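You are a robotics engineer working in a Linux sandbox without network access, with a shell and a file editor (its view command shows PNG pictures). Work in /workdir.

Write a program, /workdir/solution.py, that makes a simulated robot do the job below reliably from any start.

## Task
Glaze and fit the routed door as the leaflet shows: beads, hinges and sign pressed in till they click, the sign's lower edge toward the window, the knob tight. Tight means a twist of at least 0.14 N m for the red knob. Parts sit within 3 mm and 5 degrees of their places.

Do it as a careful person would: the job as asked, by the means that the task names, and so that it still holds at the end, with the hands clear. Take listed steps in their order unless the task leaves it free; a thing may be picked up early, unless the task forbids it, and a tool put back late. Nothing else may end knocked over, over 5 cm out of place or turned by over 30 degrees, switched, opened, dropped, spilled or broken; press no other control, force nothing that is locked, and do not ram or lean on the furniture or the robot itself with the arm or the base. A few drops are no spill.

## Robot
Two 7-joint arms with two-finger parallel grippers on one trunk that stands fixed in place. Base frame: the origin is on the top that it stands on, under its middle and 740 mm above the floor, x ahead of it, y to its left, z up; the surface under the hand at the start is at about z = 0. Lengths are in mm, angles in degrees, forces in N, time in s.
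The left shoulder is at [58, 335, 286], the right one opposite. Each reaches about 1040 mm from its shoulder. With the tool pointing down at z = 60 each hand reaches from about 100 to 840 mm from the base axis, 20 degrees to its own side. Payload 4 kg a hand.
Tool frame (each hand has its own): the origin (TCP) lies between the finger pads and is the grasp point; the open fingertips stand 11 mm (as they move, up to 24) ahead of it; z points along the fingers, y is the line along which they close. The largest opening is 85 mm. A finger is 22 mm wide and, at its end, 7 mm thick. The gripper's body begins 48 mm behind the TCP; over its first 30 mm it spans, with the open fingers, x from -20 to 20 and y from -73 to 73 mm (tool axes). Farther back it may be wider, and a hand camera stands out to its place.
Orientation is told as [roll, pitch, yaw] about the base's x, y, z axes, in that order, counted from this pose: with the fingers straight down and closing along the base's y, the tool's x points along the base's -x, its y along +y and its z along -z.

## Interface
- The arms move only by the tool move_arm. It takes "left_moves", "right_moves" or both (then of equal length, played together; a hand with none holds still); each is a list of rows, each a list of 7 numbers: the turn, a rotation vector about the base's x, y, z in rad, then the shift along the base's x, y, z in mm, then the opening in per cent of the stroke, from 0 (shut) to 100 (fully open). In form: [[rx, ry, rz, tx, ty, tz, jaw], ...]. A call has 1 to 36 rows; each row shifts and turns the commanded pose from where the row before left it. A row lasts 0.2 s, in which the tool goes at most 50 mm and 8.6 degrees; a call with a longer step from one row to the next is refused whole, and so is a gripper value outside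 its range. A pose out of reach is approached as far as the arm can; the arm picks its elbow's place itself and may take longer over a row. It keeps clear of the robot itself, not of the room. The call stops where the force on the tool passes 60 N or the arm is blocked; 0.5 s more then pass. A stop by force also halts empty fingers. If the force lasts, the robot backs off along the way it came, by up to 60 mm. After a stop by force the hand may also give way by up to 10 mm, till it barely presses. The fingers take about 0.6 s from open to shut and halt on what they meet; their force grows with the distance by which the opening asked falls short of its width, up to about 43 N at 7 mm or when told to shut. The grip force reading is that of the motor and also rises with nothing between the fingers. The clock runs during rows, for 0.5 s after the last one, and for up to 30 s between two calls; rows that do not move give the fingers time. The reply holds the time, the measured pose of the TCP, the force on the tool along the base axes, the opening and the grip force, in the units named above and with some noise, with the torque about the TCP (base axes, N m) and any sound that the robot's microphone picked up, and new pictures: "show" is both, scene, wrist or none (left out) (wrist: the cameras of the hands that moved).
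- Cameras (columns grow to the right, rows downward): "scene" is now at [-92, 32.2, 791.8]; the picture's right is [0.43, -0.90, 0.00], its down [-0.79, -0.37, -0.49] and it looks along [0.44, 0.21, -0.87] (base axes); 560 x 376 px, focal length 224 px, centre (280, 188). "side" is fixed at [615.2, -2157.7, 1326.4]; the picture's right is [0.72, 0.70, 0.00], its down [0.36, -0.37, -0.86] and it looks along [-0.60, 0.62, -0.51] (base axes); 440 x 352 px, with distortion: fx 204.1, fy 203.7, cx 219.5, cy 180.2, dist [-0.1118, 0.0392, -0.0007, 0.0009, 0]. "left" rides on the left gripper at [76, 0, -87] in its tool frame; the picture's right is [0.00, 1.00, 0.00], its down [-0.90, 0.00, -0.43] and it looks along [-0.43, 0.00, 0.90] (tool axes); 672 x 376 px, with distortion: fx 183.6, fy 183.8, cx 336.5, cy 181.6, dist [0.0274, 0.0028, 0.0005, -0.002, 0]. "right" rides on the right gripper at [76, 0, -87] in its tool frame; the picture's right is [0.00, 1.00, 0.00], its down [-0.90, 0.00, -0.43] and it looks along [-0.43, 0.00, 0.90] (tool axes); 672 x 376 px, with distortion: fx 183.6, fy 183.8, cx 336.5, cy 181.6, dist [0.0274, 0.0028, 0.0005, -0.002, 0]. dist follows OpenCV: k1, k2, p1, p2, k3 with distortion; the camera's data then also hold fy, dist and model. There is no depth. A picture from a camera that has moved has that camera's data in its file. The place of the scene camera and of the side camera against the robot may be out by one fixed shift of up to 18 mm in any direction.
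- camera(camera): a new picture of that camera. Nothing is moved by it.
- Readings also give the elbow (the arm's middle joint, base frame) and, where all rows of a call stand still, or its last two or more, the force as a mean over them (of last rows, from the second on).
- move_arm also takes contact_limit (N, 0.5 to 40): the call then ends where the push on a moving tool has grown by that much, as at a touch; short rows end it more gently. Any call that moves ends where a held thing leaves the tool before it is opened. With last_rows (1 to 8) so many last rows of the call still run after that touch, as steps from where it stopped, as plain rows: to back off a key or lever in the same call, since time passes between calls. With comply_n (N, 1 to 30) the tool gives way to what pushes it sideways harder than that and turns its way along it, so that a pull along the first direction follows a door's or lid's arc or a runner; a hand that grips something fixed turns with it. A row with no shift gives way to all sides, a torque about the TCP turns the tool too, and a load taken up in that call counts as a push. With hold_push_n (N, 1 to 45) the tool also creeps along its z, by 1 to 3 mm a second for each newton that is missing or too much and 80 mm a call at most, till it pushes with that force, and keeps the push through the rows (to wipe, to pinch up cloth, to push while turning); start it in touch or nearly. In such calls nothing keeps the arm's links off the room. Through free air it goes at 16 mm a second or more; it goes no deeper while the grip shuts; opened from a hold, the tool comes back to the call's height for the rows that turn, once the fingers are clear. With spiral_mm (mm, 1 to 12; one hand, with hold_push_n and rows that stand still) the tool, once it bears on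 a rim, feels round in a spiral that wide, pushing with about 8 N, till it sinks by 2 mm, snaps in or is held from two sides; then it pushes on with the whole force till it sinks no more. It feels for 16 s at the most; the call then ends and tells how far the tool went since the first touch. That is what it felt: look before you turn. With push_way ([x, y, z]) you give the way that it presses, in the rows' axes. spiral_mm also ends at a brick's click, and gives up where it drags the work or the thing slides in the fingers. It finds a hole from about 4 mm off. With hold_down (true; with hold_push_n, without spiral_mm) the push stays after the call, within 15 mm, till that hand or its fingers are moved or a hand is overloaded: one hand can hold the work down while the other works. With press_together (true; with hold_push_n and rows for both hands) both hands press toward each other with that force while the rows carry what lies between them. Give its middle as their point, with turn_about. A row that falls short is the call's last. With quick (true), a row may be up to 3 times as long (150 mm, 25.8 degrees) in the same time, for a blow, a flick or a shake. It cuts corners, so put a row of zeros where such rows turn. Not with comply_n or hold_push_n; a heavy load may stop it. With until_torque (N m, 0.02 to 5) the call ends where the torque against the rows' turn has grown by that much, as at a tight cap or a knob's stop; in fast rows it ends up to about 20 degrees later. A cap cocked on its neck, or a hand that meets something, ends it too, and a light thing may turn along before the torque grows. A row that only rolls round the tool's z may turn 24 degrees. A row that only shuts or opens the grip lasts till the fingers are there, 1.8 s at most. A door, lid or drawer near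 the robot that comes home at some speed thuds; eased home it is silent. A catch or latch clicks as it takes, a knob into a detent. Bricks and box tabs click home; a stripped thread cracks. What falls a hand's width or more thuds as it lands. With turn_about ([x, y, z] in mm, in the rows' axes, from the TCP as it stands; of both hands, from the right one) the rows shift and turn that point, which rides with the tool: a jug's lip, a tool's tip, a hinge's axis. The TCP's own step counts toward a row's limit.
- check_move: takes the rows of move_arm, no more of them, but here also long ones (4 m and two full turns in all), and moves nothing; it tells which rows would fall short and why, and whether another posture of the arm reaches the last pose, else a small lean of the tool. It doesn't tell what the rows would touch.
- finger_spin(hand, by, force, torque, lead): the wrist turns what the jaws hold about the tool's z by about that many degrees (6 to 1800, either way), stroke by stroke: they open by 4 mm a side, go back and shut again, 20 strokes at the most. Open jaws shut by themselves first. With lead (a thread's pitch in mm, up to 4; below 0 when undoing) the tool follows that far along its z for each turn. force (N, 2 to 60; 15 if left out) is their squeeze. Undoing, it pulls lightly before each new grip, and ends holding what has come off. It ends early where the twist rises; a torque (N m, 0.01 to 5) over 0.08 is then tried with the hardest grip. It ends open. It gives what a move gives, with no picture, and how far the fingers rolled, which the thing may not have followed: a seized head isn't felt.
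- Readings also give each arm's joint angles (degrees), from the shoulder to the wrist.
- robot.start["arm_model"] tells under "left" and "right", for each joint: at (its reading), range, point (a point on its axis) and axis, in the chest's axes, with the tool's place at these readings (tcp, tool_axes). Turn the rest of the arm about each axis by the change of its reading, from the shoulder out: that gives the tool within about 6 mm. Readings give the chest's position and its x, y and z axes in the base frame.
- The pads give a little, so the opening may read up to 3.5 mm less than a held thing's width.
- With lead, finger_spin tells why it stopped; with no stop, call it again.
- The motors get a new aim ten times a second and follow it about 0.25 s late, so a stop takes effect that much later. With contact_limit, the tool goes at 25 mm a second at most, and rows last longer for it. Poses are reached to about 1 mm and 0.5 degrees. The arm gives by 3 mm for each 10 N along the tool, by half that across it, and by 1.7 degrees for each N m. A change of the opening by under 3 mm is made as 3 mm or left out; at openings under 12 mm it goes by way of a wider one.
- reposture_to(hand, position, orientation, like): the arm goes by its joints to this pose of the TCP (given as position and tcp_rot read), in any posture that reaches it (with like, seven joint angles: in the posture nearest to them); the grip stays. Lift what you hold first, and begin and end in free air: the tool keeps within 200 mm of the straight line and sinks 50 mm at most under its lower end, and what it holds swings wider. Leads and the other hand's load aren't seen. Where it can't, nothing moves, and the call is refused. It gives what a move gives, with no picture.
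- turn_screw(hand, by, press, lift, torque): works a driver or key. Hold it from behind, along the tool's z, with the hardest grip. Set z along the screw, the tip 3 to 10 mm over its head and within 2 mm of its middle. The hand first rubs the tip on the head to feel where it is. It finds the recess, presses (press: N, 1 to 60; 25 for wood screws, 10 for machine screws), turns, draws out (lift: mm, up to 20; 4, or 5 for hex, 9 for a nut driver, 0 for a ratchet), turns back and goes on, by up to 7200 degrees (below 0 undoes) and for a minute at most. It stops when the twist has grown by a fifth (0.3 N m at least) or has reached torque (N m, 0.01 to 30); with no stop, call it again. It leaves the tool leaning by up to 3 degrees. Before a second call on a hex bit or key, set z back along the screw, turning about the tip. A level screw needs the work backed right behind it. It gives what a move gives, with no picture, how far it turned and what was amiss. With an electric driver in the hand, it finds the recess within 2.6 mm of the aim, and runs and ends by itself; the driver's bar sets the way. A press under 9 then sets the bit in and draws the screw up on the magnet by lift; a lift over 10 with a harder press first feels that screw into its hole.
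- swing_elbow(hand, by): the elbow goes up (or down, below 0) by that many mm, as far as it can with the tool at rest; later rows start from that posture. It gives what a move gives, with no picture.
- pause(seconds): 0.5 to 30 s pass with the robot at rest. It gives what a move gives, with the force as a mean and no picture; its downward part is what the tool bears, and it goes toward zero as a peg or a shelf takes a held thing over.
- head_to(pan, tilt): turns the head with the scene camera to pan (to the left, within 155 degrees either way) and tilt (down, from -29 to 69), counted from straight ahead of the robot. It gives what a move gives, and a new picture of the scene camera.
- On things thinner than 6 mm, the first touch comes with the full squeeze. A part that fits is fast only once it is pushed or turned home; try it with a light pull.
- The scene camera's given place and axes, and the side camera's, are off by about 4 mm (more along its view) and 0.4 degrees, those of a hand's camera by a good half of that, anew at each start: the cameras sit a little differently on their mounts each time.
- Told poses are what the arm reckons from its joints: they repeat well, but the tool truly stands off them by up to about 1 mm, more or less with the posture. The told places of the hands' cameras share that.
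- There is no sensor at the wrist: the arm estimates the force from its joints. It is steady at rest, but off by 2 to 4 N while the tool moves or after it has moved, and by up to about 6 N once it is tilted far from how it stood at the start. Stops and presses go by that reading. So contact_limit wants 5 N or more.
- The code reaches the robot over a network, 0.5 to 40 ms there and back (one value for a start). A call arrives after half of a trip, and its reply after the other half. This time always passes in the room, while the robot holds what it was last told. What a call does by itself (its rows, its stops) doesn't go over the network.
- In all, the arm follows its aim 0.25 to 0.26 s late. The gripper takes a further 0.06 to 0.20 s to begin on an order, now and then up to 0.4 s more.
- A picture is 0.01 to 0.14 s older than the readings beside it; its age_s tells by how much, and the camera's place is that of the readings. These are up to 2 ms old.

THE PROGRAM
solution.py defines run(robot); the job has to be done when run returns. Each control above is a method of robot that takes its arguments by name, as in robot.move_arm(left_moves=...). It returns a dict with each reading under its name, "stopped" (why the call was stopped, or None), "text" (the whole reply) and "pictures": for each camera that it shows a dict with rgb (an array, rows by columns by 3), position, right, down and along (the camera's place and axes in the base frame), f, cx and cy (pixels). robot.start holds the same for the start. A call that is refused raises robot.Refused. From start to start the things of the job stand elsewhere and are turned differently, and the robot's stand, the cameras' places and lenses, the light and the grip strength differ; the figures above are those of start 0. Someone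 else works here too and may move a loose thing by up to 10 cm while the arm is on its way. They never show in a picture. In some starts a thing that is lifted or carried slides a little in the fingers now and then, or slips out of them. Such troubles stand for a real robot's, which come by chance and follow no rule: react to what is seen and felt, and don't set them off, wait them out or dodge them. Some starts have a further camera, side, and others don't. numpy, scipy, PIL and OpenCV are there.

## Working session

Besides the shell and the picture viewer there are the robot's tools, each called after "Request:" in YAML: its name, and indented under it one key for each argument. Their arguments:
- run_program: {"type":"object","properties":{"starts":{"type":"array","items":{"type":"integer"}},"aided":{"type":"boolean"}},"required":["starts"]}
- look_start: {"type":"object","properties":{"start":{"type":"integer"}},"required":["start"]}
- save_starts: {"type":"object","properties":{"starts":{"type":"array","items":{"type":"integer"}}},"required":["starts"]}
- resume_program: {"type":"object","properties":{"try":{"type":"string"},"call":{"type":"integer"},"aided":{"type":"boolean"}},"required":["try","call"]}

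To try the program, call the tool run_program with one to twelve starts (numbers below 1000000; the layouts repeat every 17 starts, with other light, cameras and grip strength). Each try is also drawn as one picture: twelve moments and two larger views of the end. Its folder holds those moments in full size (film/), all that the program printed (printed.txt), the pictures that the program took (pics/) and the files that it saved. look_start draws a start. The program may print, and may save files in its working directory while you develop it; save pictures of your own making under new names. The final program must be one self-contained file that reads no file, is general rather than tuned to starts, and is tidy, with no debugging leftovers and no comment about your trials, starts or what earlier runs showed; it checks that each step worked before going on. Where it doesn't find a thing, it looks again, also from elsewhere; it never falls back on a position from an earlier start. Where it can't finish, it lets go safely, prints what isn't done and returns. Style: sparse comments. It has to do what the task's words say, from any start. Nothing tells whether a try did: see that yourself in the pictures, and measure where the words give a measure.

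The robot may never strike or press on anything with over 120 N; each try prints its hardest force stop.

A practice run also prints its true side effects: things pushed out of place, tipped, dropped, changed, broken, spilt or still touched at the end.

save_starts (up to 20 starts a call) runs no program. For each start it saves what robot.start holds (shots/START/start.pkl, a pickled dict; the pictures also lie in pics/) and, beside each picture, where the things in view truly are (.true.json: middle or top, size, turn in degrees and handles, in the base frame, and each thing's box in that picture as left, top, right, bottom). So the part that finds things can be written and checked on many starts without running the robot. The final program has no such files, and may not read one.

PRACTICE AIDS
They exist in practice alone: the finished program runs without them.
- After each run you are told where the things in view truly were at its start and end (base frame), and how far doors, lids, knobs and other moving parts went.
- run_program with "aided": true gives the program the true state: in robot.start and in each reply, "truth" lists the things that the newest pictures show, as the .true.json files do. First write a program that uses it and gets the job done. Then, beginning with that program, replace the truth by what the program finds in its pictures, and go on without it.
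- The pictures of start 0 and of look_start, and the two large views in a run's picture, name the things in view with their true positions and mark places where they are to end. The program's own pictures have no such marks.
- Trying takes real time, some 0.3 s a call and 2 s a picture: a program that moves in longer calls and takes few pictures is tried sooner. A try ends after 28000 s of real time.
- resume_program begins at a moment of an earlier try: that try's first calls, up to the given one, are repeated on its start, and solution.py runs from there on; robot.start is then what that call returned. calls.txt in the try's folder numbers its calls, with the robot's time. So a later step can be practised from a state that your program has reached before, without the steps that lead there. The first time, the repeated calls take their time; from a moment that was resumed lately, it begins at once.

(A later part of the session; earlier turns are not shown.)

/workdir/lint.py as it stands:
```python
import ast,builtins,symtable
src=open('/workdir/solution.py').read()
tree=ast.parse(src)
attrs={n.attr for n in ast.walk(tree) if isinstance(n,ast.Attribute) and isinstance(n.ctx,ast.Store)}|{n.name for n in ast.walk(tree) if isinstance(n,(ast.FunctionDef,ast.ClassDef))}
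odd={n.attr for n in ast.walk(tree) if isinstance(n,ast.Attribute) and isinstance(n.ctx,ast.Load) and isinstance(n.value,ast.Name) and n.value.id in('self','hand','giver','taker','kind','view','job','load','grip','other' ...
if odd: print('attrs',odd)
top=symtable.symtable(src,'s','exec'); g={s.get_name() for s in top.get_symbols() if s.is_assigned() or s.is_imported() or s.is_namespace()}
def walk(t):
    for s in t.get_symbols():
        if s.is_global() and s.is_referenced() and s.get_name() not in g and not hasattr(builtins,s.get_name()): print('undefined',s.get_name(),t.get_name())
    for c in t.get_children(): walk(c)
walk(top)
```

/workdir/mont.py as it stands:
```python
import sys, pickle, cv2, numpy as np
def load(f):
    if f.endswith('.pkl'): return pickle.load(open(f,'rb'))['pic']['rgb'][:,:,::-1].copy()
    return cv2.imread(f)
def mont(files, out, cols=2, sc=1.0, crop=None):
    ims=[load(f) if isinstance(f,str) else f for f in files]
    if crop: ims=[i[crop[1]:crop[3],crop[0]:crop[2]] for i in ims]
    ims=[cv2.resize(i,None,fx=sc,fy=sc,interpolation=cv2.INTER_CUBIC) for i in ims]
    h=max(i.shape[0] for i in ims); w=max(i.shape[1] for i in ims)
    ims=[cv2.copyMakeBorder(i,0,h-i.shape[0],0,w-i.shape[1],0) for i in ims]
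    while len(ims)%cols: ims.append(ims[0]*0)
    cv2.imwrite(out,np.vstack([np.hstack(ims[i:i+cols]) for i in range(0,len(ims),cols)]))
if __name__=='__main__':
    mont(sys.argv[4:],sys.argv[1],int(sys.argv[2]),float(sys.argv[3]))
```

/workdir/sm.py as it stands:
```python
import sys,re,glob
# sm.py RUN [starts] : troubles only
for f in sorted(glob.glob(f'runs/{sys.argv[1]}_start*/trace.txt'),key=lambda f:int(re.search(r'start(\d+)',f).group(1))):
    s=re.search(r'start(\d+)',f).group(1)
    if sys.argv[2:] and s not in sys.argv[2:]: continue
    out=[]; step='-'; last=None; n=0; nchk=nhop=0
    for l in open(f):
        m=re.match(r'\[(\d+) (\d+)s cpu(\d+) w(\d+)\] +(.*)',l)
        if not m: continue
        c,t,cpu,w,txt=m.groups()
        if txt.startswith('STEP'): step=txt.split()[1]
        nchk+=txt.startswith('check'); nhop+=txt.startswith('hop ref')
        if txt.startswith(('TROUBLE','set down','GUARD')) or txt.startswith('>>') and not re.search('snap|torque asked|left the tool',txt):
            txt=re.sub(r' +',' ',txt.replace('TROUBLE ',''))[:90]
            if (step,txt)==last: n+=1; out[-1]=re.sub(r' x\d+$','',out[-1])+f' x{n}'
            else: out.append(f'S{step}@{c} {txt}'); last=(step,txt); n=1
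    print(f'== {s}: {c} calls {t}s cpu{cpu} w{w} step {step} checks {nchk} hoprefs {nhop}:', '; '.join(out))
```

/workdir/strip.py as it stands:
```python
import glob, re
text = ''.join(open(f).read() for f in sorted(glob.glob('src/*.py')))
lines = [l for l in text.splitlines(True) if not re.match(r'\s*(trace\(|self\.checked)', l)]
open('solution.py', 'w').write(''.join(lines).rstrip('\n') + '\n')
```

View /workdir/runs/041_start2004/film.png

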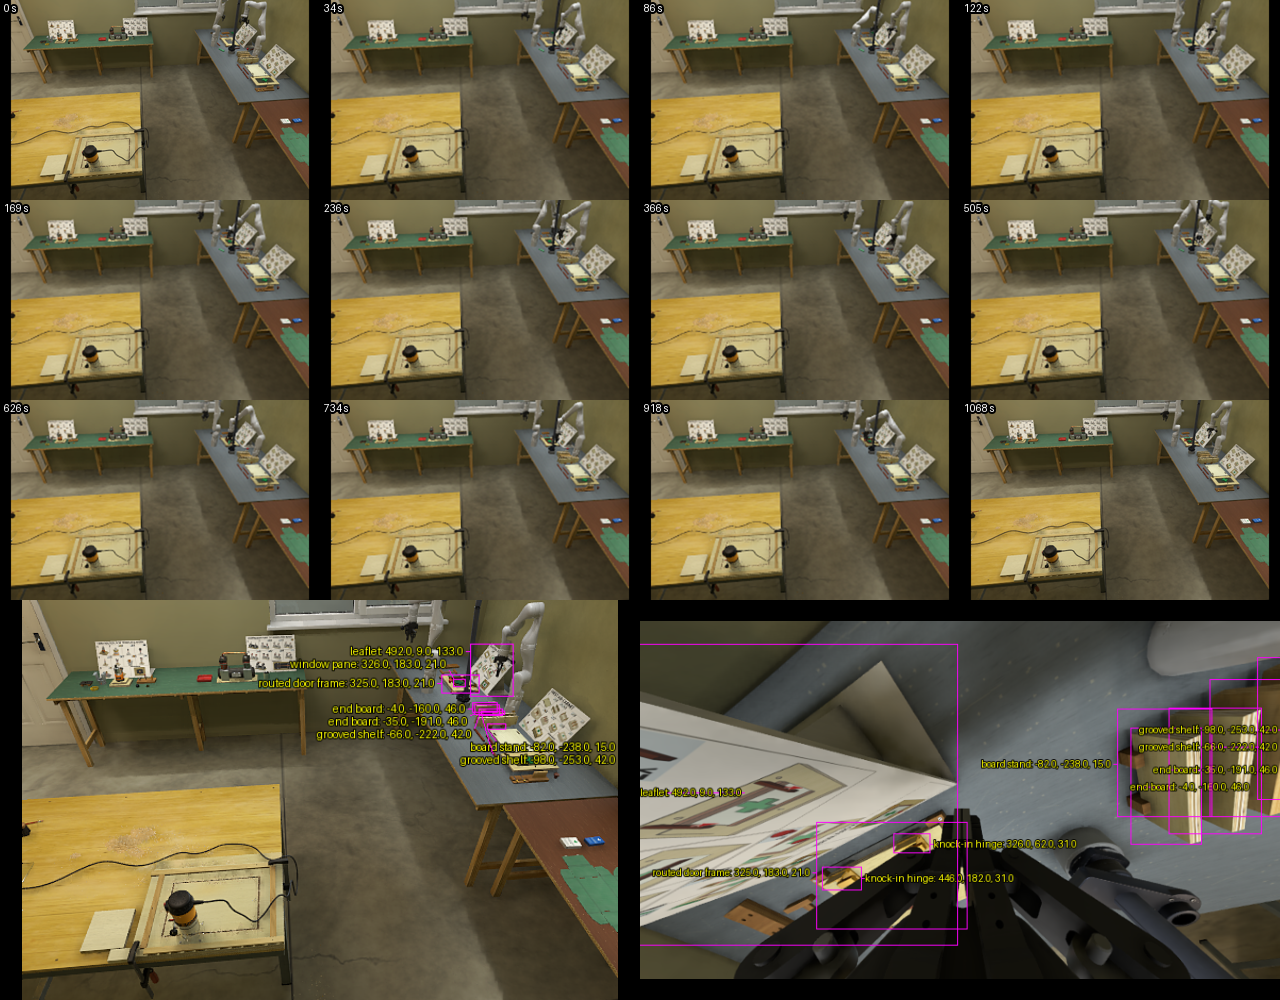

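```bash
cd /workdir && python3 sm.py 041 2001 2003 2006 2015 2012; grep -h -i "thud\|crack" runs/041_*/trace.txt | head -20
```

```text
== 2001: 583 calls 1072s cpu74 w26 step 8 checks 0 hoprefs 0: S2@177 the long bead slipped out of the left hand x2; S3@337 the short bead did not go in; S3@337 set down; S7@495 >> the left tool went since the first touch: [-0.5, -0.6, -7.4]
== 2003: 725 calls 1314s cpu116 w33 step 8 checks 0 hoprefs 0: S1@99 the long bead could not be reached; S2@230 the long bead slipped out of the right hand; S5@485 >> the left tool went since the first touch: [-1.1, 3.6, 0.0]; S6@567 >> the left tool went since the first touch: [3.2, -0.6, -2.0]; S7@601 set down
== 2006: 726 calls 1268s cpu94 w31 step 8 checks 0 hoprefs 0: S2@127 the long bead has moved; S2@153 the long bead slipped out of the left hand; S2@217 the long bead slipped out of the right hand x2; S5@523 the sign slipped out of the left hand
== 2012: 544 calls 1058s cpu100 w24 step 8 checks 0 hoprefs 0: S3@206 the short bead could not be reached x2
== 2015: 572 calls 1083s cpu106 w27 step 8 checks 0 hoprefs 0: S8@405 set down x4; S8@515 >> the right tool went since the first touch: [-2.1, 1.8, -0.7]
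```

```bash
cd /workdir && python3 strip.py && python3 lint.py && python3 -m py_compile solution.py && grep -n -i "trace\|pickle\|open(\|truth\|debug\|checked" solution.py; grep -n "#" solution.py | grep -v "^.*'\.\.#" | cut -c1-170; cp solution.py old/final_042.py; md5sum solution.py
```

```text
14:# ---------------------------------------------------------------- poses and solids (mm, degrees)
155:# ---------------------------------------------------------------- the robot
190:# ---------------------------------------------------------------- the door
191:# Its frame: origin on the bench under its middle, x toward the hinges, y toward the sign.
212:# ---------------------------------------------------------------- the parts
214:# A grip is the tool's pose in the part's frame; it fits if the part can be put into its place with it.
245:        self.rim = rim          # the highest level that it has to clear on its way in
246:        self.proud = proud      # how high it stands in its place before it is driven home
248:        # Ways to lay it down, each led by a cost; from some it tips over into a better rest.
272:        if self is KNOB:        # on its stud, only its head is seen well
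278:            x /= 4      # its ends are hard to see there
309:GRAIN = (-6, -6, 1, 5, 4, 8)     # how much lighter a bead's side is 1 to 6 mm above its middle than below
315:LETTERS = np.array([[c == '#' for c in row] for row in (
333:HEAD = 22.2     # from the knob's foot to the middle of its head
350:# ---------------------------------------------------------------- seeing
725:        if kind is HINGE and 0.6 < likeness(kind, T, views) < 0.88:     # it may lean on something or stand on end
741:# ---------------------------------------------------------------- moving
1055:# ---------------------------------------------------------------- the room
1125:        for view in views:      # in bright light the door looks white too
1180:# ---------------------------------------------------------------- the job
1221:        self.poor_berths = []   # where a hand was waiting when the other found no way
1222:        self.kind = None        # of the part in work
1223:        self.lead = None        # where it was last known to be
1224:        self.doubted = 0        # where it last seemed to have gone from; if it is found there again, the light deceived
1225:        self.misses = 0         # how often it has lain in its place without catching
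1227:    # ------------------------------------------------------------ getting about
1309:    # ------------------------------------------------------------ looking
1322:            if kind is HINGE or self.kind is not HINGE:     # brass is told well from the parts that it may lie on
1457:    # ------------------------------------------------------------ planning
1560:    # ------------------------------------------------------------ handling
1799:            if kind in BEADS:       # it catches only the right way up, and its grain may mislead
df2d337df457fff7179187774cf69825  solution.py
```

Request:
run_program:
  starts: [93,94,95,96,97,98,99,100,101,102,103,104]

```text
start 93: the program ran to its end; ended at 1108 s after 611 calls; force stops 0; side effects: none; picture: runs/042_start93/film.png
truly, at the start (base frame, mm): window pane middle [273.0, 454.0, 22.0], turned -171.0 degrees; long glazing bead middle [345.0, 13.0, 9.0], turned -2.0 degrees; long glazing bead middle [386.0, -46.0, 9.0], turned 9.0 degrees; short glazing bead middle [500.0, -188.0, 6.0], turned 52.0 degrees; short glazing bead middle [375.0, -108.0, 6.0], turned 75.0 degrees; first aid sign middle [137.0, -15.0, 6.0], turned -140.0 degrees; knock-in hinge middle [471.0, 410.0, 13.0], turned 157.0 degrees; knock-in hinge middle [276.0, 595.0, 13.0], turned 63.0 degrees; red knob middle [378.0, -167.0, 16.0], turned -145.0 degrees; leaflet middle [615.0, 153.0, 133.0], turned -93.0 degrees; routed door frame middle [350.0, 210.0, 21.0], turned -90.0 degrees; end board middle [360.0, -266.0, 46.0], turned -90.0 degrees; end board middle [360.0, -310.0, 46.0], turned -90.0 degrees; pane rest middle [295.0, 477.0, 7.0], turned 13.0 degrees; grooved shelf middle [360.0, -354.0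, 42.0], turned -90.0 degrees; hinge block middle [390.0, 600.0, 8.0], turned -90.0 degrees
truly, at the end (base frame, mm): window pane middle [350.0, 210.0, 21.0], turned 90.0 degrees; long glazing bead middle [401.0, 210.0, 25.0], turned 90.0 degrees; long glazing bead middle [297.0, 211.0, 25.0], turned 90.0 degrees; short glazing bead middle [349.0, 121.0, 25.0], turned -90.0 degrees; short glazing bead middle [349.0, 300.0, 25.0], turned -90.0 degrees; first aid sign middle [349.0, 334.0, 27.0], turned -90.0 degrees; knock-in hinge middle [436.0, 295.0, 31.0], turned -90.0 degrees; knock-in hinge middle [436.0, 125.0, 31.0], turned -90.0 degrees; red knob middle [269.0, 211.0, 40.0], turned 83.0 degrees; guard rail middle [245.0, -680.0, 6.0], turned 0.0 degrees; guard rail middle [200.0, -585.0, 6.0], turned 0.0 degrees; plain side middle [360.0, -486.0, 41.0], turned 180.0 degrees; guard rail middle [200.0, -775.0, 6.0], turned 0.0 degrees; hinge block middle [390.0, 600.0, 8.0], turned -90.0 degrees; pane rest middle [295.0, 477.0, 7.0], turned 13.0 degrees; hinge side middle [360.0, -435.0, 47.0], turned 180.0 degrees

start 94: the program ran to its end; ended at 938 s after 497 calls; force stops 0; side effects: none; picture: runs/042_start94/film.png
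truly, at the start (base frame, mm): window pane middle [277.0, 408.0, 22.0], turned -170.0 degrees; long glazing bead middle [308.0, -44.0, 9.0], turned -5.0 degrees; long glazing bead middle [330.0, -100.0, 9.0], turned 0.0 degrees; short glazing bead middle [341.0, -182.0, 6.0], turned -137.0 degrees; short glazing bead middle [160.0, -125.0, 6.0], turned 68.0 degrees; knock-in hinge middle [456.0, 569.0, 13.0], turned -164.0 degrees; red knob middle [423.0, -145.0, 16.0], turned 139.0 degrees; leaflet middle [555.0, 111.0, 133.0], turned -87.0 degrees; routed door frame middle [300.0, 160.0, 21.0], turned -90.0 degrees; pane rest middle [301.0, 433.0, 7.0], turned 21.0 degrees; hinge block middle [340.0, 550.0, 8.0], turned -90.0 degrees; end board middle [310.0, -316.0, 46.0], turned -90.0 degrees; end board middle [310.0, -360.0, 46.0], turned -90.0 degrees
truly, at the end (base frame, mm): window pane middle [299.0, 158.0, 21.0], turned 90.0 degrees; long glazing bead middle [352.0, 159.0, 25.0], turned 90.0 degrees; short glazing bead middle [300.0, 249.0, 25.0], turned -90.0 degrees; short glazing bead middle [299.0, 70.0, 25.0], turned 90.0 degrees; first aid sign middle [300.0, 282.0, 27.0], turned -90.0 degrees; knock-in hinge middle [386.0, 74.0, 31.0], turned -90.0 degrees; knock-in hinge middle [386.0, 244.0, 31.0], turned -90.0 degrees; red knob middle [219.0, 160.0, 40.0], turned -31.0 degrees; hinge block middle [340.0, 550.0, 8.0], turned -90.0 degrees; pane rest middle [301.0, 433.0, 7.0], turned 21.0 degrees; plain side middle [310.0, -536.0, 41.0], turned 180.0 degrees; hinge side middle [310.0, -485.0, 47.0], turned 180.0 degrees; guard rail middle [150.0, -635.0, 6.0], turned 0.0 degrees; guard rail middle [195.0, -730.0, 6.0], turned 0.0 degrees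; grooved shelf middle [310.0, -448.0, 42.0], turned -90.0 degrees; guard rail middle [150.0, -825.0, 6.0], turned 0.0 degrees

start 95: the program ran to its end; ended at 1134 s after 629 calls; force stops 0; side effects: none; picture: runs/042_start95/film.png
truly, at the start (base frame, mm): window pane middle [343.0, 481.0, 22.0], turned -2.0 degrees; long glazing bead middle [286.0, 29.0, 6.0], turned -176.0 degrees; long glazing bead middle [177.0, 287.0, 6.0], turned 80.0 degrees; short glazing bead middle [475.0, -188.0, 6.0], turned 82.0 degrees; short glazing bead middle [421.0, -64.0, 6.0], turned -41.0 degrees; first aid sign middle [275.0, -65.0, 6.0], turned -150.0 degrees; knock-in hinge middle [339.0, 594.0, 13.0], turned 11.0 degrees; knock-in hinge middle [536.0, 638.0, 19.0], turned 94.0 degrees; red knob middle [168.0, -143.0, 16.0], turned 33.0 degrees; hinge block middle [455.0, 635.0, 8.0], turned -79.0 degrees; pane rest middle [343.0, 481.0, 7.0], turned -2.0 degrees; leaflet middle [616.0, 256.0, 133.0], turned -86.0 degrees; routed door frame middle [350.0, 210.0, 21.0], turned -90.0 degrees; end board middle [360.0, -266.0, 46.0], turned -90.0 degrees; end board middle [360.0, -310.0, 46.0], turned -90.0 degrees
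truly, at the end (base frame, mm): window pane middle [351.0, 208.0, 21.0], turned 90.0 degrees; long glazing bead middle [299.0, 209.0, 25.0], turned 90.0 degrees; long glazing bead middle [403.0, 209.0, 25.0], turned 90.0 degrees; short glazing bead middle [351.0, 298.0, 25.0], turned -90.0 degrees; short glazing bead middle [351.0, 120.0, 25.0], turned 90.0 degrees; first aid sign middle [351.0, 332.0, 27.0], turned -90.0 degrees; knock-in hinge middle [437.0, 294.0, 31.0], turned -90.0 degrees; knock-in hinge middle [437.0, 124.0, 31.0], turned -90.0 degrees; red knob middle [271.0, 209.0, 40.0], turned 59.0 degrees; guard rail middle [245.0, -680.0, 6.0], turned 0.0 degrees; guard rail middle [200.0, -585.0, 6.0], turned 0.0 degrees; plain side middle [360.0, -486.0, 41.0], turned 180.0 degrees; guard rail middle [200.0, -775.0, 6.0], turned 0.0 degrees; hinge side middle [360.0, -435.0, 47.0], turned 180.0 degrees; pane rest middle [343.0, 481.0, 7.0], turned -2.0 degrees; hinge block middle [455.0, 635.0, 8.0], turned -79.0 degrees

start 96: the program ran to its end; ended at 951 s after 496 calls; force stops 0; side effects: none; picture: runs/042_start96/film.png
truly, at the start (base frame, mm): window pane middle [257.0, 462.0, 20.0], turned -171.0 degrees; long glazing bead middle [318.0, -6.0, 9.0], turned 11.0 degrees; long glazing bead middle [574.0, -58.0, 6.0], turned 164.0 degrees; short glazing bead middle [419.0, -96.0, 6.0], turned -172.0 degrees; short glazing bead middle [556.0, -241.0, 6.0], turned -108.0 degrees; first aid sign middle [143.0, 148.0, 6.0], turned 88.0 degrees; knock-in hinge middle [278.0, 592.0, 13.0], turned -98.0 degrees; knock-in hinge middle [447.0, 454.0, 13.0], turned 159.0 degrees; red knob middle [256.0, -183.0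, 16.0], turned -109.0 degrees; leaflet middle [632.0, 225.0, 133.0], turned -90.0 degrees; pane rest middle [333.0, 490.0, 7.0], turned 1.0 degrees; hinge block middle [390.0, 600.0, 8.0], turned -90.0 degrees; routed door frame middle [350.0, 210.0, 21.0], turned -90.0 degrees; end board middle [360.0, -266.0, 46.0], turned -90.0 degrees; end board middle [360.0, -310.0, 46.0], turned -90.0 degrees; grooved shelf middle [360.0, -354.0, 42.0], turned -90.0 degrees
truly, at the end (base frame, mm): window pane middle [350.0, 210.0, 21.0], turned 90.0 degrees; long glazing bead middle [402.0, 210.0, 25.0], turned 90.0 degrees; long glazing bead middle [298.0, 211.0, 25.0], turned 90.0 degrees; short glazing bead middle [351.0, 299.0, 25.0], turned -90.0 degrees; short glazing bead middle [349.0, 121.0, 25.0], turned -90.0 degrees; first aid sign middle [351.0, 333.0, 27.0], turned -90.0 degrees; knock-in hinge middle [436.0, 125.0, 31.0], turned -91.0 degrees; knock-in hinge middle [437.0, 295.0, 31.0], turned -90.0 degrees; red knob middle [270.0, 211.0, 40.0], turned 89.0 degrees; guard rail middle [245.0, -680.0, 6.0], turned 0.0 degrees; guard rail middle [200.0, -585.0, 6.0], turned 0.0 degrees; plain side middle [360.0, -486.0, 41.0], turned 180.0 degrees; guard rail middle [200.0, -775.0, 6.0], turned 0.0 degrees; hinge block middle [390.0, 600.0, 8.0], turned -90.0 degrees; pane rest middle [333.0, 490.0, 7.0], turned 1.0 degrees; hinge side middle [360.0, -435.0, 47.0], turned 180.0 degrees

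start 97: the program ran to its end; ended at 1012 s after 532 calls; force stops 0; side effects: none; picture: runs/042_start97/film.png
truly, at the start (base frame, mm): window pane middle [161.0, 697.0, 20.0], turned -68.0 degrees; long glazing bead middle [215.0, -6.0, 6.0], turned 177.0 degrees; long glazing bead middle [55.0, -140.0, 6.0], turned 87.0 degrees; short glazing bead middle [387.0, -46.0, 9.0], turned -82.0 degrees; short glazing bead middle [355.0, -91.0, 6.0], turned -83.0 degrees; first aid sign middle [389.0, -173.0, 6.0], turned 144.0 degrees; knock-in hinge middle [421.0, 501.0, 13.0], turned 35.0 degrees; knock-in hinge middle [404.0, 577.0, 13.0], turned 129.0 degrees; red knob middle [107.0, -92.0, 16.0], turned -82.0 degrees; leaflet middle [511.0, 213.0, 133.0], turned -90.0 degrees; pane rest middle [255.0, 475.0, 7.0], turned 0.0 degrees; routed door frame middle [250.0, 210.0, 21.0], turned -90.0 degrees; hinge block middle [207.0, 643.0, 8.0], turned -82.0 degrees
truly, at the end (base frame, mm): window pane middle [250.0, 209.0, 21.0], turned -90.0 degrees; long glazing bead middle [302.0, 209.0, 25.0], turned -90.0 degrees; long glazing bead middle [198.0, 210.0, 25.0], turned 90.0 degrees; short glazing bead middle [249.0, 120.0, 25.0], turned -90.0 degrees; short glazing bead middle [250.0, 299.0, 25.0], turned 90.0 degrees; first aid sign middle [251.0, 332.0, 27.0], turned -90.0 degrees; knock-in hinge middle [337.0, 294.0, 31.0], turned -91.0 degrees; knock-in hinge middle [336.0, 124.0, 31.0], turned -90.0 degrees; red knob middle [170.0, 210.0, 40.0], turned -31.0 degrees; hinge block middle [207.0, 643.0, 8.0], turned -82.0 degrees; plain side middle [260.0, -486.0, 41.0], turned 180.0 degrees; guard rail middle [145.0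, -680.0, 6.0], turned 0.0 degrees; hinge side middle [260.0, -435.0, 47.0], turned 180.0 degrees; guard rail middle [100.0, -585.0, 6.0], turned 0.0 degrees; pane rest middle [255.0, 475.0, 7.0], turned 0.0 degrees; guard rail middle [100.0, -775.0, 6.0], turned 0.0 degrees

start 98: the program ran to its end; ended at 993 s after 540 calls; force stops 0; side effects: none; picture: runs/042_start98/film.png
truly, at the start (base frame, mm): window pane middle [301.0, 582.0, 22.0], turned 0.0 degrees; long glazing bead middle [342.0, 105.0, 9.0], turned 9.0 degrees; long glazing bead middle [454.0, 37.0, 6.0], turned 13.0 degrees; short glazing bead middle [528.0, -31.0, 6.0], turned -88.0 degrees; short glazing bead middle [364.0, -65.0, 6.0], turned 86.0 degrees; first aid sign middle [159.0, 41.0, 6.0], turned -57.0 degrees; knock-in hinge middle [240.0, 685.0, 13.0], turned -120.0 degrees; knock-in hinge middle [567.0, 689.0, 13.0], turned -152.0 degrees; red knob middle [305.0, 15.0, 16.0], turned -166.0 degrees; end board middle [360.0, -166.0, 46.0], turned -90.0 degrees; leaflet middle [600.0, 362.0, 133.0], turned -82.0 degrees; routed door frame middle [350.0, 310.0, 21.0], turned -90.0 degrees; pane rest middle [301.0, 582.0, 7.0], turned 0.0 degrees; end board middle [360.0, -210.0, 46.0], turned -90.0 degrees; hinge block middle [390.0, 700.0, 8.0], turned -90.0 degrees; grooved shelf middle [360.0, -254.0, 42.0], turned -90.0 degrees
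truly, at the end (base frame, mm): window pane middle [351.0, 310.0, 21.0], turned -90.0 degrees; long glazing bead middle [402.0, 310.0, 25.0], turned 90.0 degrees; long glazing bead middle [298.0, 311.0, 25.0], turned 89.0 degrees; short glazing bead middle [351.0, 399.0, 25.0], turned -90.0 degrees; short glazing bead middle [349.0, 221.0, 25.0], turned -90.0 degrees; first aid sign middle [351.0, 433.0, 27.0], turned -91.0 degrees; knock-in hinge middle [437.0, 395.0, 31.0], turned -91.0 degrees; knock-in hinge middle [436.0, 225.0, 31.0], turned -90.0 degrees; red knob middle [270.0, 311.0, 40.0], turned 20.0 degrees; guard rail middle [200.0, -675.0, 6.0], turned 0.0 degrees; guard rail middle [245.0, -580.0, 6.0], turned 0.0 degrees; pane rest middle [301.0, 582.0, 7.0], turned 0.0 degrees; hinge block middle [390.0, 700.0, 8.0], turned -90.0 degrees; guard rail middle [200.0, -485.0, 6.0], turned 0.0 degrees; door rest middle [360.0, -845.0, 9.0], turned 0.0 degrees; plain side middle [360.0, -386.0, 41.0], turned 180.0 degrees

start 99: the program ran to its end; ended at 3244 s after 1957 calls; force stops 0; side effects: none; picture: runs/042_start99/film.png
truly, at the start (base frame, mm): window pane middle [512.0, 569.0, 21.0], turned 177.0 degrees; long glazing bead middle [295.0, 131.0, 6.0], turned -177.0 degrees; long glazing bead middle [340.0, 45.0, 6.0], turned -177.0 degrees; short glazing bead middle [397.0, -33.0, 6.0], turned -113.0 degrees; short glazing bead middle [165.0, -82.0, 6.0], turned 114.0 degrees; knock-in hinge middle [181.0, 402.0, 13.0], turned -86.0 degrees; knock-in hinge middle [307.0, 827.0, 13.0], turned 81.0 degrees; red knob middle [238.0, -18.0, 16.0], turned -86.0 degrees; leaflet middle [603.0, 225.0, 133.0],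 turned -87.0 degrees; pane rest middle [447.0, 551.0, 7.0], turned -2.0 degrees; end board middle [360.0, -166.0, 46.0], turned -90.0 degrees; routed door frame middle [350.0, 310.0, 21.0], turned -90.0 degrees; end board middle [360.0, -210.0, 46.0], turned -90.0 degrees; hinge block middle [390.0, 700.0, 8.0], turned -90.0 degrees; grooved shelf middle [360.0, -254.0, 42.0], turned -90.0 degrees
truly, at the end (base frame, mm): window pane middle [350.0, 310.0, 21.0], turned 90.0 degrees; long glazing bead middle [401.0, 310.0, 25.0], turned 90.0 degrees; long glazing bead middle [297.0, 311.0, 25.0], turned 90.0 degrees; short glazing bead middle [349.0, 221.0, 25.0], turned -90.0 degrees; short glazing bead middle [349.0, 400.0, 25.0], turned -90.0 degrees; knock-in hinge middle [349.0, 192.0, 34.0], turned 0.0 degrees; guard rail middle [200.0, -675.0, 6.0], turned 0.0 degrees; guard rail middle [245.0, -580.0, 6.0], turned 0.0 degrees; hinge block middle [390.0, 700.0, 8.0], turned -90.0 degrees; guard rail middle [200.0, -485.0, 6.0], turned 0.0 degrees; pane rest middle [447.0, 551.0, 7.0], turned -2.0 degrees; door rest middle [360.0, -845.0, 9.0], turned 0.0 degrees; plain side middle [360.0, -386.0, 41.0], turned 180.0 degrees; hinge side middle [360.0, -335.0, 47.0], turned 180.0 degrees; leaflet middle [628.0, -580.0, 133.0], turned -90.0 degrees; grooved shelf middle [360.0, -298.0, 42.0], turned -90.0 degrees
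Stopped: the hinge would not stay in its place. Not done: hinge, knob.

start 100: the program ran to its end; ended at 1056 s after 573 calls; force stops 0; side effects: none; picture: runs/042_start100/film.png
truly, at the start (base frame, mm): window pane middle [712.0, 298.0, 16.0], turned 33.0 degrees; long glazing bead middle [146.0, 14.0, 9.0], turned -34.0 degrees; long glazing bead middle [165.0, 318.0, 6.0], turned 51.0 degrees; short glazing bead middle [306.0, -206.0, 6.0], turned 68.0 degrees; knock-in hinge middle [482.0, 585.0, 13.0], turned -15.0 degrees; knock-in hinge middle [671.0, 539.0, 13.0], turned 42.0 degrees; red knob middle [243.0, -151.0, 16.0], turned -19.0 degrees; leaflet middle [492.0, 9.0, 133.0], turned -135.0 degrees; routed door frame middle [325.0, 184.0, 21.0], turned -135.0 degrees; pane rest middle [516.0, 368.0, 7.0], turned -45.0 degrees; hinge block middle [643.0, 405.0, 8.0], turned -129.0 degrees
truly, at the end (base frame, mm): window pane middle [326.0, 183.0, 21.0], turned 45.0 degrees; long glazing bead middle [362.0, 146.0, 25.0], turned 45.0 degrees; knock-in hinge middle [446.0, 182.0, 31.0], turned -135.0 degrees; knock-in hinge middle [325.0, 62.0, 31.0], turned -135.0 degrees; leaflet middle [492.0, 9.0, 133.0], turned -135.0 degrees; end board middle [-4.0, -160.0, 46.0], turned -135.0 degrees; routed door frame middle [325.0, 183.0, 21.0], turned -135.0 degrees; end board middle [-35.0, -191.0, 46.0], turned -135.0 degrees; grooved shelf middle [-66.0, -222.0, 42.0], turned -135.0 degrees; board stand middle [-82.0, -238.0, 15.0], turned -135.0 degrees; grooved shelf middle [-98.0, -253.0, 42.0], turned -135.0 degrees

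start 101: the program ran to its end; ended at 1121 s after 594 calls; force stops 0; side effects: none; picture: runs/042_start101/film.png
truly, at the start (base frame, mm): window pane middle [210.0, 442.0, 22.0], turned -90.0 degrees; long glazing bead middle [373.0, -103.0, 6.0], turned -175.0 degrees; short glazing bead middle [376.0, -214.0, 6.0], turned 69.0 degrees; short glazing bead middle [285.0, -199.0, 6.0], turned 164.0 degrees; knock-in hinge middle [508.0, 573.0, 13.0], turned 49.0 degrees; knock-in hinge middle [414.0, 591.0, 13.0], turned 106.0 degrees; red knob middle [549.0, -244.0, 16.0], turned -67.0 degrees; leaflet middle [560.0, 155.0, 133.0], turned -85.0 degrees; routed door frame middle [300.0, 160.0, 21.0], turned -90.0 degrees; end board middle [310.0, -316.0, 46.0], turned -90.0 degrees; pane rest middle [231.0, 420.0, 7.0], turned -1.0 degrees; end board middle [310.0, -360.0, 46.0], turned -90.0 degrees; hinge block middle [268.0, 545.0, 8.0], turned -91.0 degrees; grooved shelf middle [310.0, -404.0, 42.0], turned -90.0 degrees
truly, at the end (base frame, mm): window pane middle [301.0, 161.0, 21.0], turned -90.0 degrees; long glazing bead middle [353.0, 159.0, 25.0], turned 90.0 degrees; long glazing bead middle [248.0, 160.0, 25.0], turned 90.0 degrees; short glazing bead middle [300.0, 71.0, 25.0], turned -90.0 degrees; short glazing bead middle [301.0, 249.0, 25.0], turned -90.0 degrees; first aid sign middle [301.0, 283.0, 27.0], turned -90.0 degrees; knock-in hinge middle [386.0, 74.0, 31.0], turned -91.0 degrees; knock-in hinge middle [387.0, 244.0, 31.0], turned -91.0 degrees; red knob middle [220.0, 160.0, 40.0], turned 29.0 degrees; hinge block middle [268.0, 545.0, 8.0], turned -91.0 degrees; pane rest middle [231.0,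 420.0, 7.0], turned -1.0 degrees; plain side middle [310.0, -536.0, 41.0], turned 180.0 degrees; hinge side middle [310.0, -485.0, 47.0], turned 180.0 degrees; guard rail middle [150.0, -635.0, 6.0], turned 0.0 degrees; guard rail middle [195.0, -730.0, 6.0], turned 0.0 degrees; grooved shelf middle [310.0, -448.0, 42.0], turned -90.0 degrees

start 102: the program ran to its end; ended at 924 s after 484 calls; force stops 0; side effects: none; picture: runs/042_start102/film.png
truly, at the start (base frame, mm): window pane middle [211.0, 521.0, 16.0], turned -84.0 degrees; long glazing bead middle [381.0, -11.0, 9.0], turned -2.0 degrees; long glazing bead middle [380.0, -44.0, 9.0], turned -2.0 degrees; short glazing bead middle [439.0, -146.0, 6.0], turned -2.0 degrees; short glazing bead middle [146.0, 16.0, 6.0], turned -74.0 degrees; first aid sign middle [349.0, -98.0, 6.0], turned 102.0 degrees; knock-in hinge middle [170.0, 688.0, 13.0], turned 86.0 degrees; knock-in hinge middle [548.0, 580.0, 13.0], turned 109.0 degrees; red knob middle [201.0, -79.0, 16.0], turned -100.0 degrees; pane rest middle [315.0, 509.0, 7.0], turned 11.0 degrees; routed door frame middle [350.0, 210.0, 21.0], turned -90.0 degrees; leaflet middle [615.0, 177.0, 133.0], turned -87.0 degrees; hinge block middle [390.0, 600.0, 8.0], turned -90.0 degrees; end board middle [360.0, -266.0, 46.0], turned -90.0 degrees
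truly, at the end (base frame, mm): window pane middle [351.0, 208.0, 21.0], turned 90.0 degrees; long glazing bead middle [298.0, 209.0, 25.0], turned 90.0 degrees; long glazing bead middle [402.0, 209.0, 25.0], turned 90.0 degrees; short glazing bead middle [350.0, 298.0, 25.0], turned -90.0 degrees; short glazing bead middle [350.0, 120.0, 25.0], turned -90.0 degrees; first aid sign middle [350.0, 332.0, 27.0], turned -90.0 degrees; knock-in hinge middle [436.0, 124.0, 31.0], turned -90.0 degrees; knock-in hinge middle [437.0, 294.0, 31.0], turned -90.0 degrees; red knob middle [270.0, 209.0, 40.0], turned -123.0 degrees; guard rail middle [245.0, -680.0, 6.0], turned 0.0 degrees; guard rail middle [200.0, -585.0, 6.0], turned 0.0 degrees; plain side middle [360.0, -486.0, 41.0], turned 180.0 degrees; guard rail middle [200.0, -775.0, 6.0], turned 0.0 degrees; hinge block middle [390.0, 600.0, 8.0], turned -90.0 degrees; pane rest middle [315.0, 509.0, 7.0], turned 10.0 degrees; hinge side middle [360.0, -435.0, 47.0], turned 180.0 degrees

start 103: the program ran to its end; ended at 1279 s after 662 calls; force stops 0; side effects: none; picture: runs/042_start103/film.png
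truly, at the start (base frame, mm): window pane middle [115.0, 583.0, 22.0], turned 6.0 degrees; long glazing bead middle [246.0, 120.0, 9.0], turned 2.0 degrees; long glazing bead middle [289.0, 61.0, 9.0], turned -2.0 degrees; short glazing bead middle [470.0, 0.0, 6.0], turned -171.0 degrees; knock-in hinge middle [298.0, 547.0, 13.0], turned -106.0 degrees; knock-in hinge middle [376.0, 580.0, 13.0], turned 125.0 degrees; red knob middle [375.0, -137.0, 16.0], turned 95.0 degrees; leaflet middle [529.0, -580.0, 133.0], turned -90.0 degrees; hinge side middle [260.0, -335.0, 47.0], turned 180.0 degrees; grooved shelf middle [260.0, -298.0, 42.0], turned -90.0 degrees; plain side middle [260.0, -386.0, 41.0], turned 180.0 degrees; hinge block middle [290.0, 700.0, 8.0], turned -90.0 degrees; grooved shelf middle [260.0, -254.0, 42.0], turned -90.0 degrees; end board middle [260.0, -210.0, 46.0], turned -90.0 degrees; board stand middle [260.0, -276.0, 15.0], turned -90.0 degrees; end board middle [260.0, -166.0, 46.0], turned -90.0 degrees
truly, at the end (base frame, mm): window pane middle [249.0, 310.0, 21.0], turned -90.0 degrees; long glazing bead middle [301.0, 310.0, 25.0], turned -90.0 degrees; long glazing bead middle [197.0, 310.0, 25.0], turned -90.0 degrees; short glazing bead middle [249.0, 221.0, 25.0], turned -90.0 degrees; short glazing bead middle [249.0, 399.0, 25.0], turned -90.0 degrees; first aid sign middle [249.0, 433.0, 27.0], turned -90.0 degrees; knock-in hinge middle [336.0, 395.0, 31.0], turned -90.0 degrees; knock-in hinge middle [336.0, 225.0, 31.0], turned -90.0 degrees; red knob middle [169.0, 310.0, 40.0], turned 54.0 degrees; hinge block middle [290.0, 700.0, 8.0], turned -90.0 degrees; guard rail middle [145.0, -580.0, 6.0], turned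 0.0 degrees; pane rest middle [138.0, 574.0, 7.0], turned 0.0 degrees; guard rail middle [100.0, -675.0, 6.0], turned 0.0 degrees; door rest middle [260.0, -845.0, 9.0], turned 0.0 degrees; leaflet middle [529.0, -580.0, 133.0], turned -90.0 degrees; guard rail middle [100.0, -485.0, 6.0], turned 0.0 degrees

start 104: the program ran to its end; ended at 896 s after 467 calls; force stops 0; side effects: none; picture: runs/042_start104/film.png
truly, at the start (base frame, mm): window pane middle [300.0, 463.0, 22.0], turned 3.0 degrees; long glazing bead middle [395.0, 0.0, 9.0], turned -4.0 degrees; long glazing bead middle [390.0, -36.0, 9.0], turned 0.0 degrees; short glazing bead middle [214.0, -143.0, 6.0], turned -158.0 degrees; short glazing bead middle [460.0, -171.0, 6.0], turned 106.0 degrees; first aid sign middle [359.0, -150.0, 6.0], turned 168.0 degrees; knock-in hinge middle [349.0, 628.0, 20.0], turned -128.0 degrees; knock-in hinge middle [436.0, 465.0, 13.0], turned 81.0 degrees; hinge block middle [386.0, 584.0, 8.0], turned -86.0 degrees; routed door frame middle [350.0, 210.0, 21.0], turned -90.0 degrees; pane rest middle [300.0, 463.0, 7.0], turned 3.0 degrees; leaflet middle [630.0, 178.0, 133.0], turned -91.0 degrees; end board middle [360.0, -266.0, 46.0], turned -90.0 degrees; end board middle [360.0, -310.0, 46.0], turned -90.0 degrees; grooved shelf middle [360.0, -354.0, 42.0], turned -90.0 degrees
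truly, at the end (base frame, mm): window pane middle [352.0, 209.0, 21.0], turned 90.0 degrees; long glazing bead middle [299.0, 209.0, 25.0], turned 90.0 degrees; long glazing bead middle [403.0, 209.0, 25.0], turned 90.0 degrees; short glazing bead middle [351.0, 120.0, 25.0], turned 90.0 degrees; short glazing bead middle [351.0, 298.0, 25.0], turned -90.0 degrees; first aid sign middle [351.0, 332.0, 27.0], turned -90.0 degrees; knock-in hinge middle [437.0, 124.0, 31.0], turned -90.0 degrees; knock-in hinge middle [437.0, 294.0, 31.0], turned -90.0 degrees; red knob middle [271.0, 209.0, 40.0], turned 177.0 degrees; guard rail middle [245.0, -680.0, 6.0], turned 0.0 degrees; guard rail middle [200.0, -585.0, 6.0], turned 0.0 degrees; plain side middle [360.0, -486.0, 41.0], turned 180.0 degrees; guard rail middle [200.0, -775.0, 6.0], turned 0.0 degrees; hinge block middle [386.0, 584.0, 8.0], turned -86.0 degrees; hinge side middle [360.0, -435.0, 47.0], turned 180.0 degrees; pane rest middle [300.0, 463.0, 7.0], turned 3.0 degrees
```

```bash
cd /workdir; ls runs/042_start99 | head; ls runs/042_start99/pics | wc -l; ls runs/042_start99/pics | tr '\n' ' ' | cut -c1-3000; sed -n 1,5p runs/042_start99/calls.txt | cut -c1-200; cat sv.py
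```

```text
calls.txt
film
film.png
pics
printed.txt
solution.py
748
000_left.json 000_left.png 000_right.json 000_right.png 000_scene.json 000_scene.png 000_side.json 000_side.png 003_left.json 003_left.png 006_right.json 006_right.png 016_right.json 016_right.png 020_right.json 020_right.png 028_right.json 028_right.png 036_right.json 036_right.png 046_left.json 046_left.png 050_left.json 050_left.png 055_left.json 055_left.png 062_left.json 062_left.png 067_left.json 067_left.png 071_left.json 071_left.png 074_left.json 074_left.png 078_left.json 078_left.png 087_left.json 087_left.png 1004_right.json 1004_right.png 1007_right.json 1007_right.png 1010_right.json 1010_right.png 1022_left.json 1022_left.png 1030_left.json 1030_left.png 1033_left.json 1033_left.png 1036_left.json 1036_left.png 1041_left.json 1041_left.png 1044_left.json 1044_left.png 1047_left.json 1047_left.png 1053_left.json 1053_left.png 1057_left.json 1057_left.png 1060_left.json 1060_left.png 1063_left.json 1063_left.png 1067_left.json 1067_left.png 1078_left.json 1078_left.png 1081_left.json 1081_left.png 1084_left.json 1084_left.png 1088_left.json 1088_left.png 108_left.json 108_left.png 1091_left.json 1091_left.png 1094_left.json 1094_left.png 1099_left.json 1099_left.png 1108_right.json 1108_right.png 1111_right.json 1111_right.png 1114_right.json 1114_right.png 1117_right.json 1117_right.png 111_left.json 111_left.png 1120_right.json 1120_right.png 1123_right.json 1123_right.png 1127_right.json 1127_right.png 1131_right.json 1131_right.png 1134_right.json 1134_right.png 1137_right.json 1137_right.png 1140_right.json 1140_right.png 114_left.json 114_left.png 1156_left.json 1156_left.png 1159_left.json 1159_left.png 1162_left.json 1162_left.png 1167_left.json 1167_left.png 1170_left.json 1170_left.png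 1173_left.json 1173_left.png 1178_left.json 1178_left.png 1185_left.json 1185_left.png 1188_left.json 1188_left.png 1191_left.json 1191_left.png 1194_left.json 1194_left.png 1197_left.json 1197_left.png 1200_left.json 1200_left.png 1208_right.json 1208_right.png 1211_right.json 1211_right.png 1214_right.json 1214_right.png 1219_right.json 1219_right.png 1228_left.json 1228_left.png 1232_left.json 1232_left.png 1236_left.json 1236_left.png 1240_left.json 1240_left.png 1243_left.json 1243_left.png 1246_left.json 1246_left.png 1251_left.json 1251_left.png 1258_left.json 1258_left.png 1261_left.json 1261_left.png 1264_left.json 1264_left.png 1268_left.json 1268_left.png 127_left.json 127_left.png 1280_left.json 1280_left.png 1283_left.json 1283_left.png 1286_left.json 1286_left.png 1290_left.json 1290_left.png 1293_left.json 1293_left.png 1296_left.json 1296_left.png 1301_left.json 1301_left.png 1308_left.json 1308_left.png 1311_left.json 1311_left.png 1314_left.json 1314_left.png 131_left.json 131_left.png 1321_right.json 1321_right.png 1324_right.json 1324_right.png 1327_right.json 1327_right.png 1331_right.json 1331_right.png 1341_left.json 1341_left.png 1345_left.json 1345_left.png 1349_left.json 1349_left.png 134_left.json 134_left.png 1359_
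1 0.0 s check_move
2 1.4 s move_arm
3 2.1 s move_arm
4 2.2 s check_move
5 4.1 s move_arm
import sys
exec(open('off.py').read())
# sv.py cols scale RUN_START:no,no ...
ims=[]
for spec in sys.argv[3:]:
    d,nos=spec.split(':'); r,s=d.split('_')
    for v in loadv(f'runs/{r}_start{s}',[int(a) for a in nos.split(',')]):
        im=v.rgb[...,::-1].copy(); cv2.putText(im,f'{s}/{v.no} {v.rec["side"][0]}',(3,16),0,.6,(0,255,255),2); ims.append(im)
mont(ims,'v/a.png',int(sys.argv[1]),float(sys.argv[2]))
```

```bash
cd /workdir && cat > pv.py <<'E'
import sys,glob,re,cv2
from mont import mont
# pv.py RUN_startN from to cols scale [step]
d,a,b,cols,sc=sys.argv[1],int(sys.argv[2]),int(sys.argv[3]),int(sys.argv[4]),float(sys.argv[5])
fs=sorted((int(re.search(r'/(\d+)_',f).group(1)),f) for f in glob.glob(f'runs/{d}/pics/*_[lr]*.png'))
ims=[]
for n,f in [x for x in fs if a<=x[0]<=b][::int(sys.argv[6]) if sys.argv[6:] else 1]:
    im=cv2.imread(f)[20:300,136:536].copy(); cv2.putText(im,f'{n}{f.split("_")[-1][0]}',(3,24),0,.9,(0,255,255),2); ims.append(im)
print(len(ims)); mont(ims,'v/a.png',cols,sc)
E
python3 pv.py 042_start99 1000 1240 8 .5; cat runs/042_start99/pics/1004_right.json | head -c 600
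```

```text
0
{"position": [326.4, 92.7, 214.3], "right": [0.3424, 0.9396, 0.0007], "down": [0.8474, -0.3092, 0.4316], "along": [0.4057, -0.1473, -0.9021], "f": 183.6, "cx": 336.5, "cy": 181.6, "fy": 183.8, "dist": [0.0274, 0.0028, 0.0005, -0.002, 0], "model": "radial", "age_s": 0.098}Traceback (most recent call last):
  File "/workdir/pv.py", line 9, in <module>
    print(len(ims)); mont(ims,'v/a.png',cols,sc)
                     ~~~~^^^^^^^^^^^^^^^^^^^^^^^
  File "/workdir/mont.py", line 9, in mont
    h=max(i.shape[0] for i in ims); w=max(i.shape[1] for i in ims)
ValueError: max() iterable argument is empty
```

View /workdir/v/a.png

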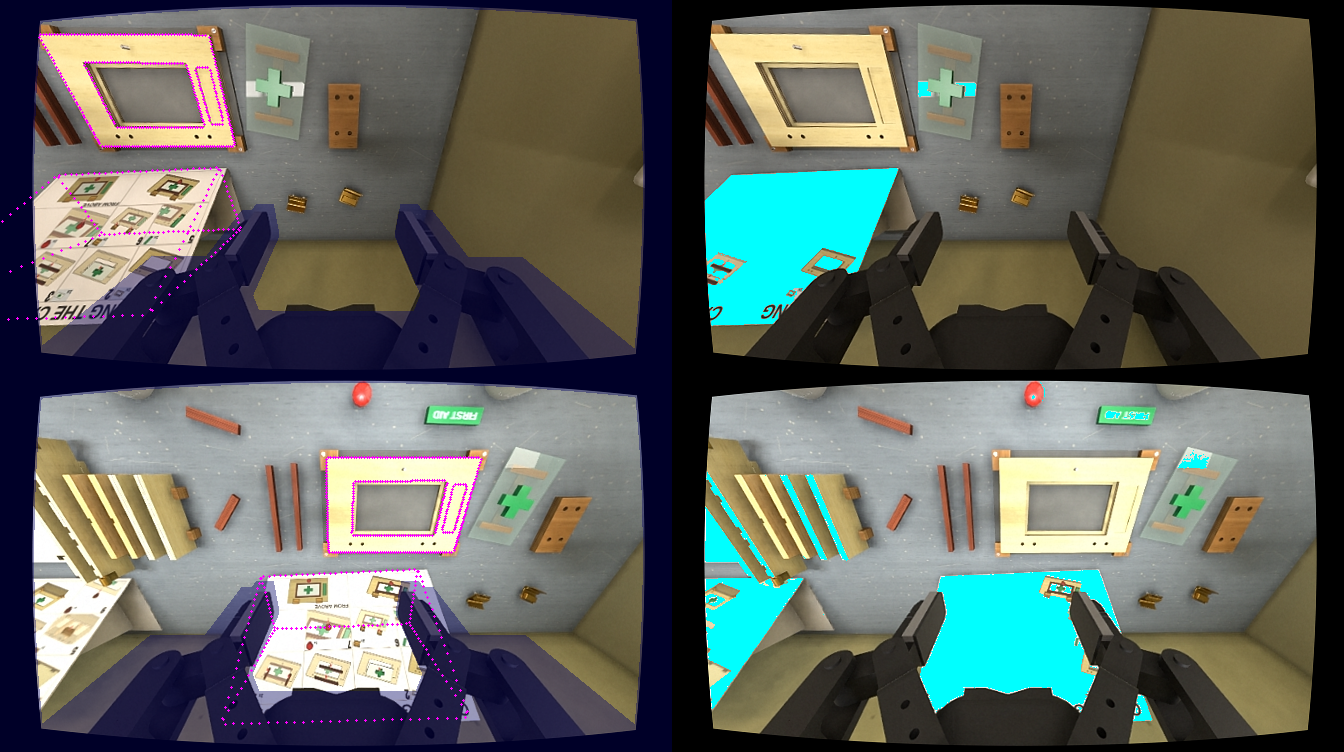

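```bash
cd /workdir && sed -i "s#re.search(r'/(\\\\d+)_',f)#re.search(r'pics/(\\\\d+)_',f)#" pv.py && grep -n search pv.py && python3 pv.py 042_start99 1000 1240 8 .5
```

```text
5:fs=sorted((int(re.search(r'pics/(\d+)_',f).group(1)),f) for f in glob.glob(f'runs/{d}/pics/*_[lr]*.png'))
54
```

View /workdir/v/a.png

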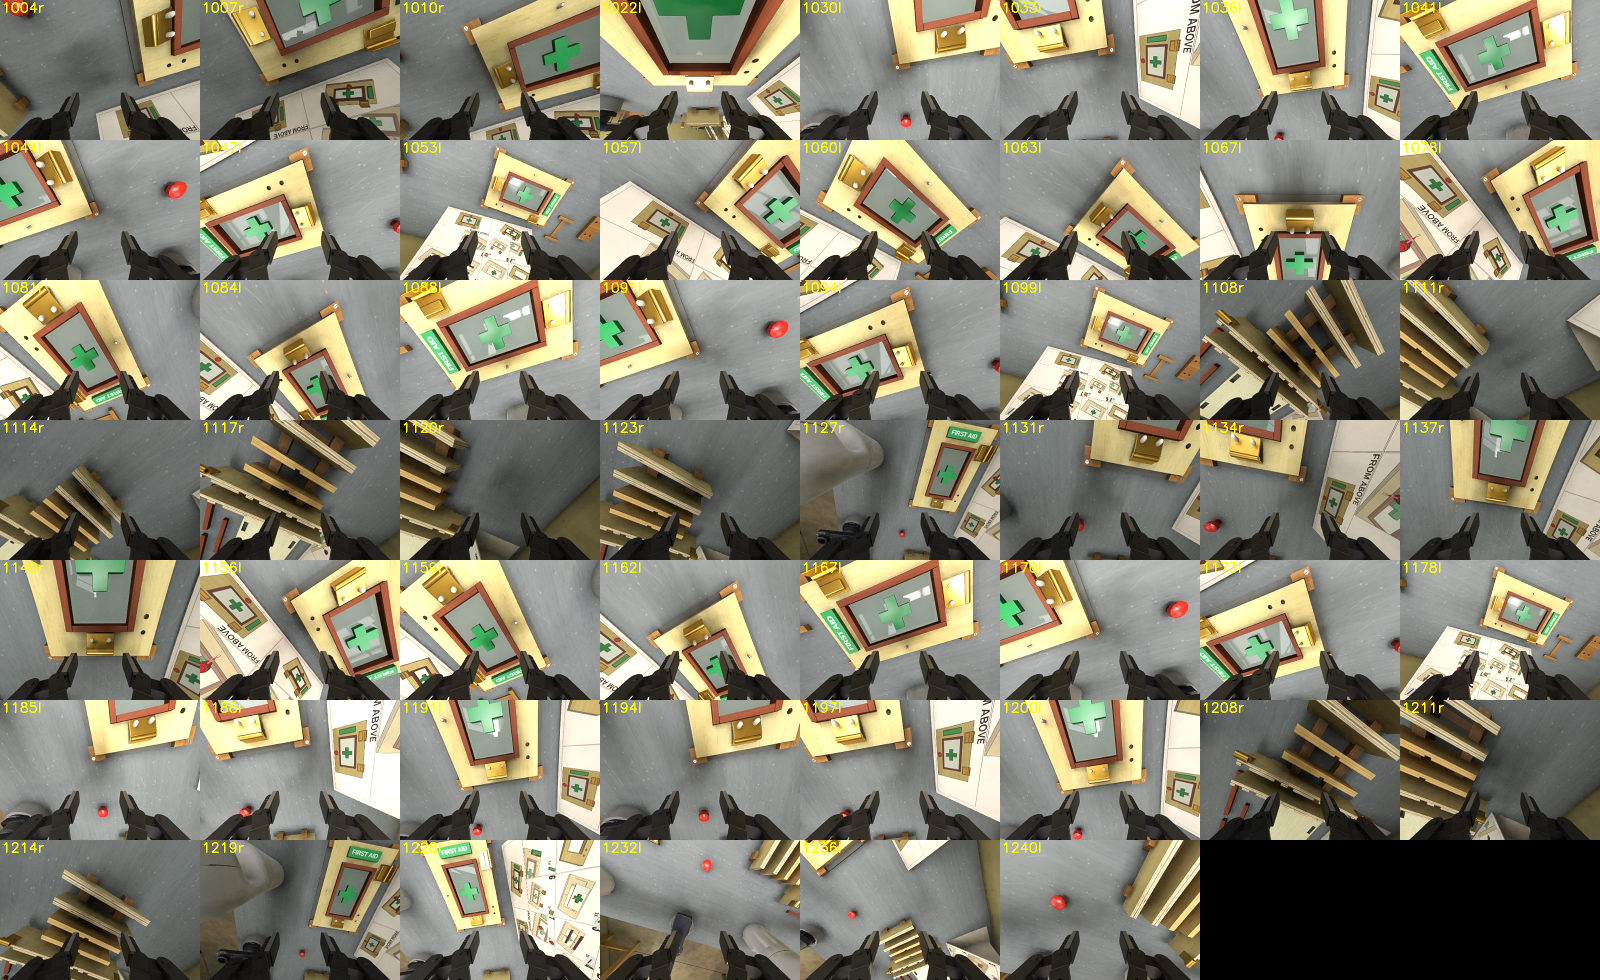

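```bash
cd /workdir && python3 pv.py 042_start99 430 760 8 .5
```

```text
50
```

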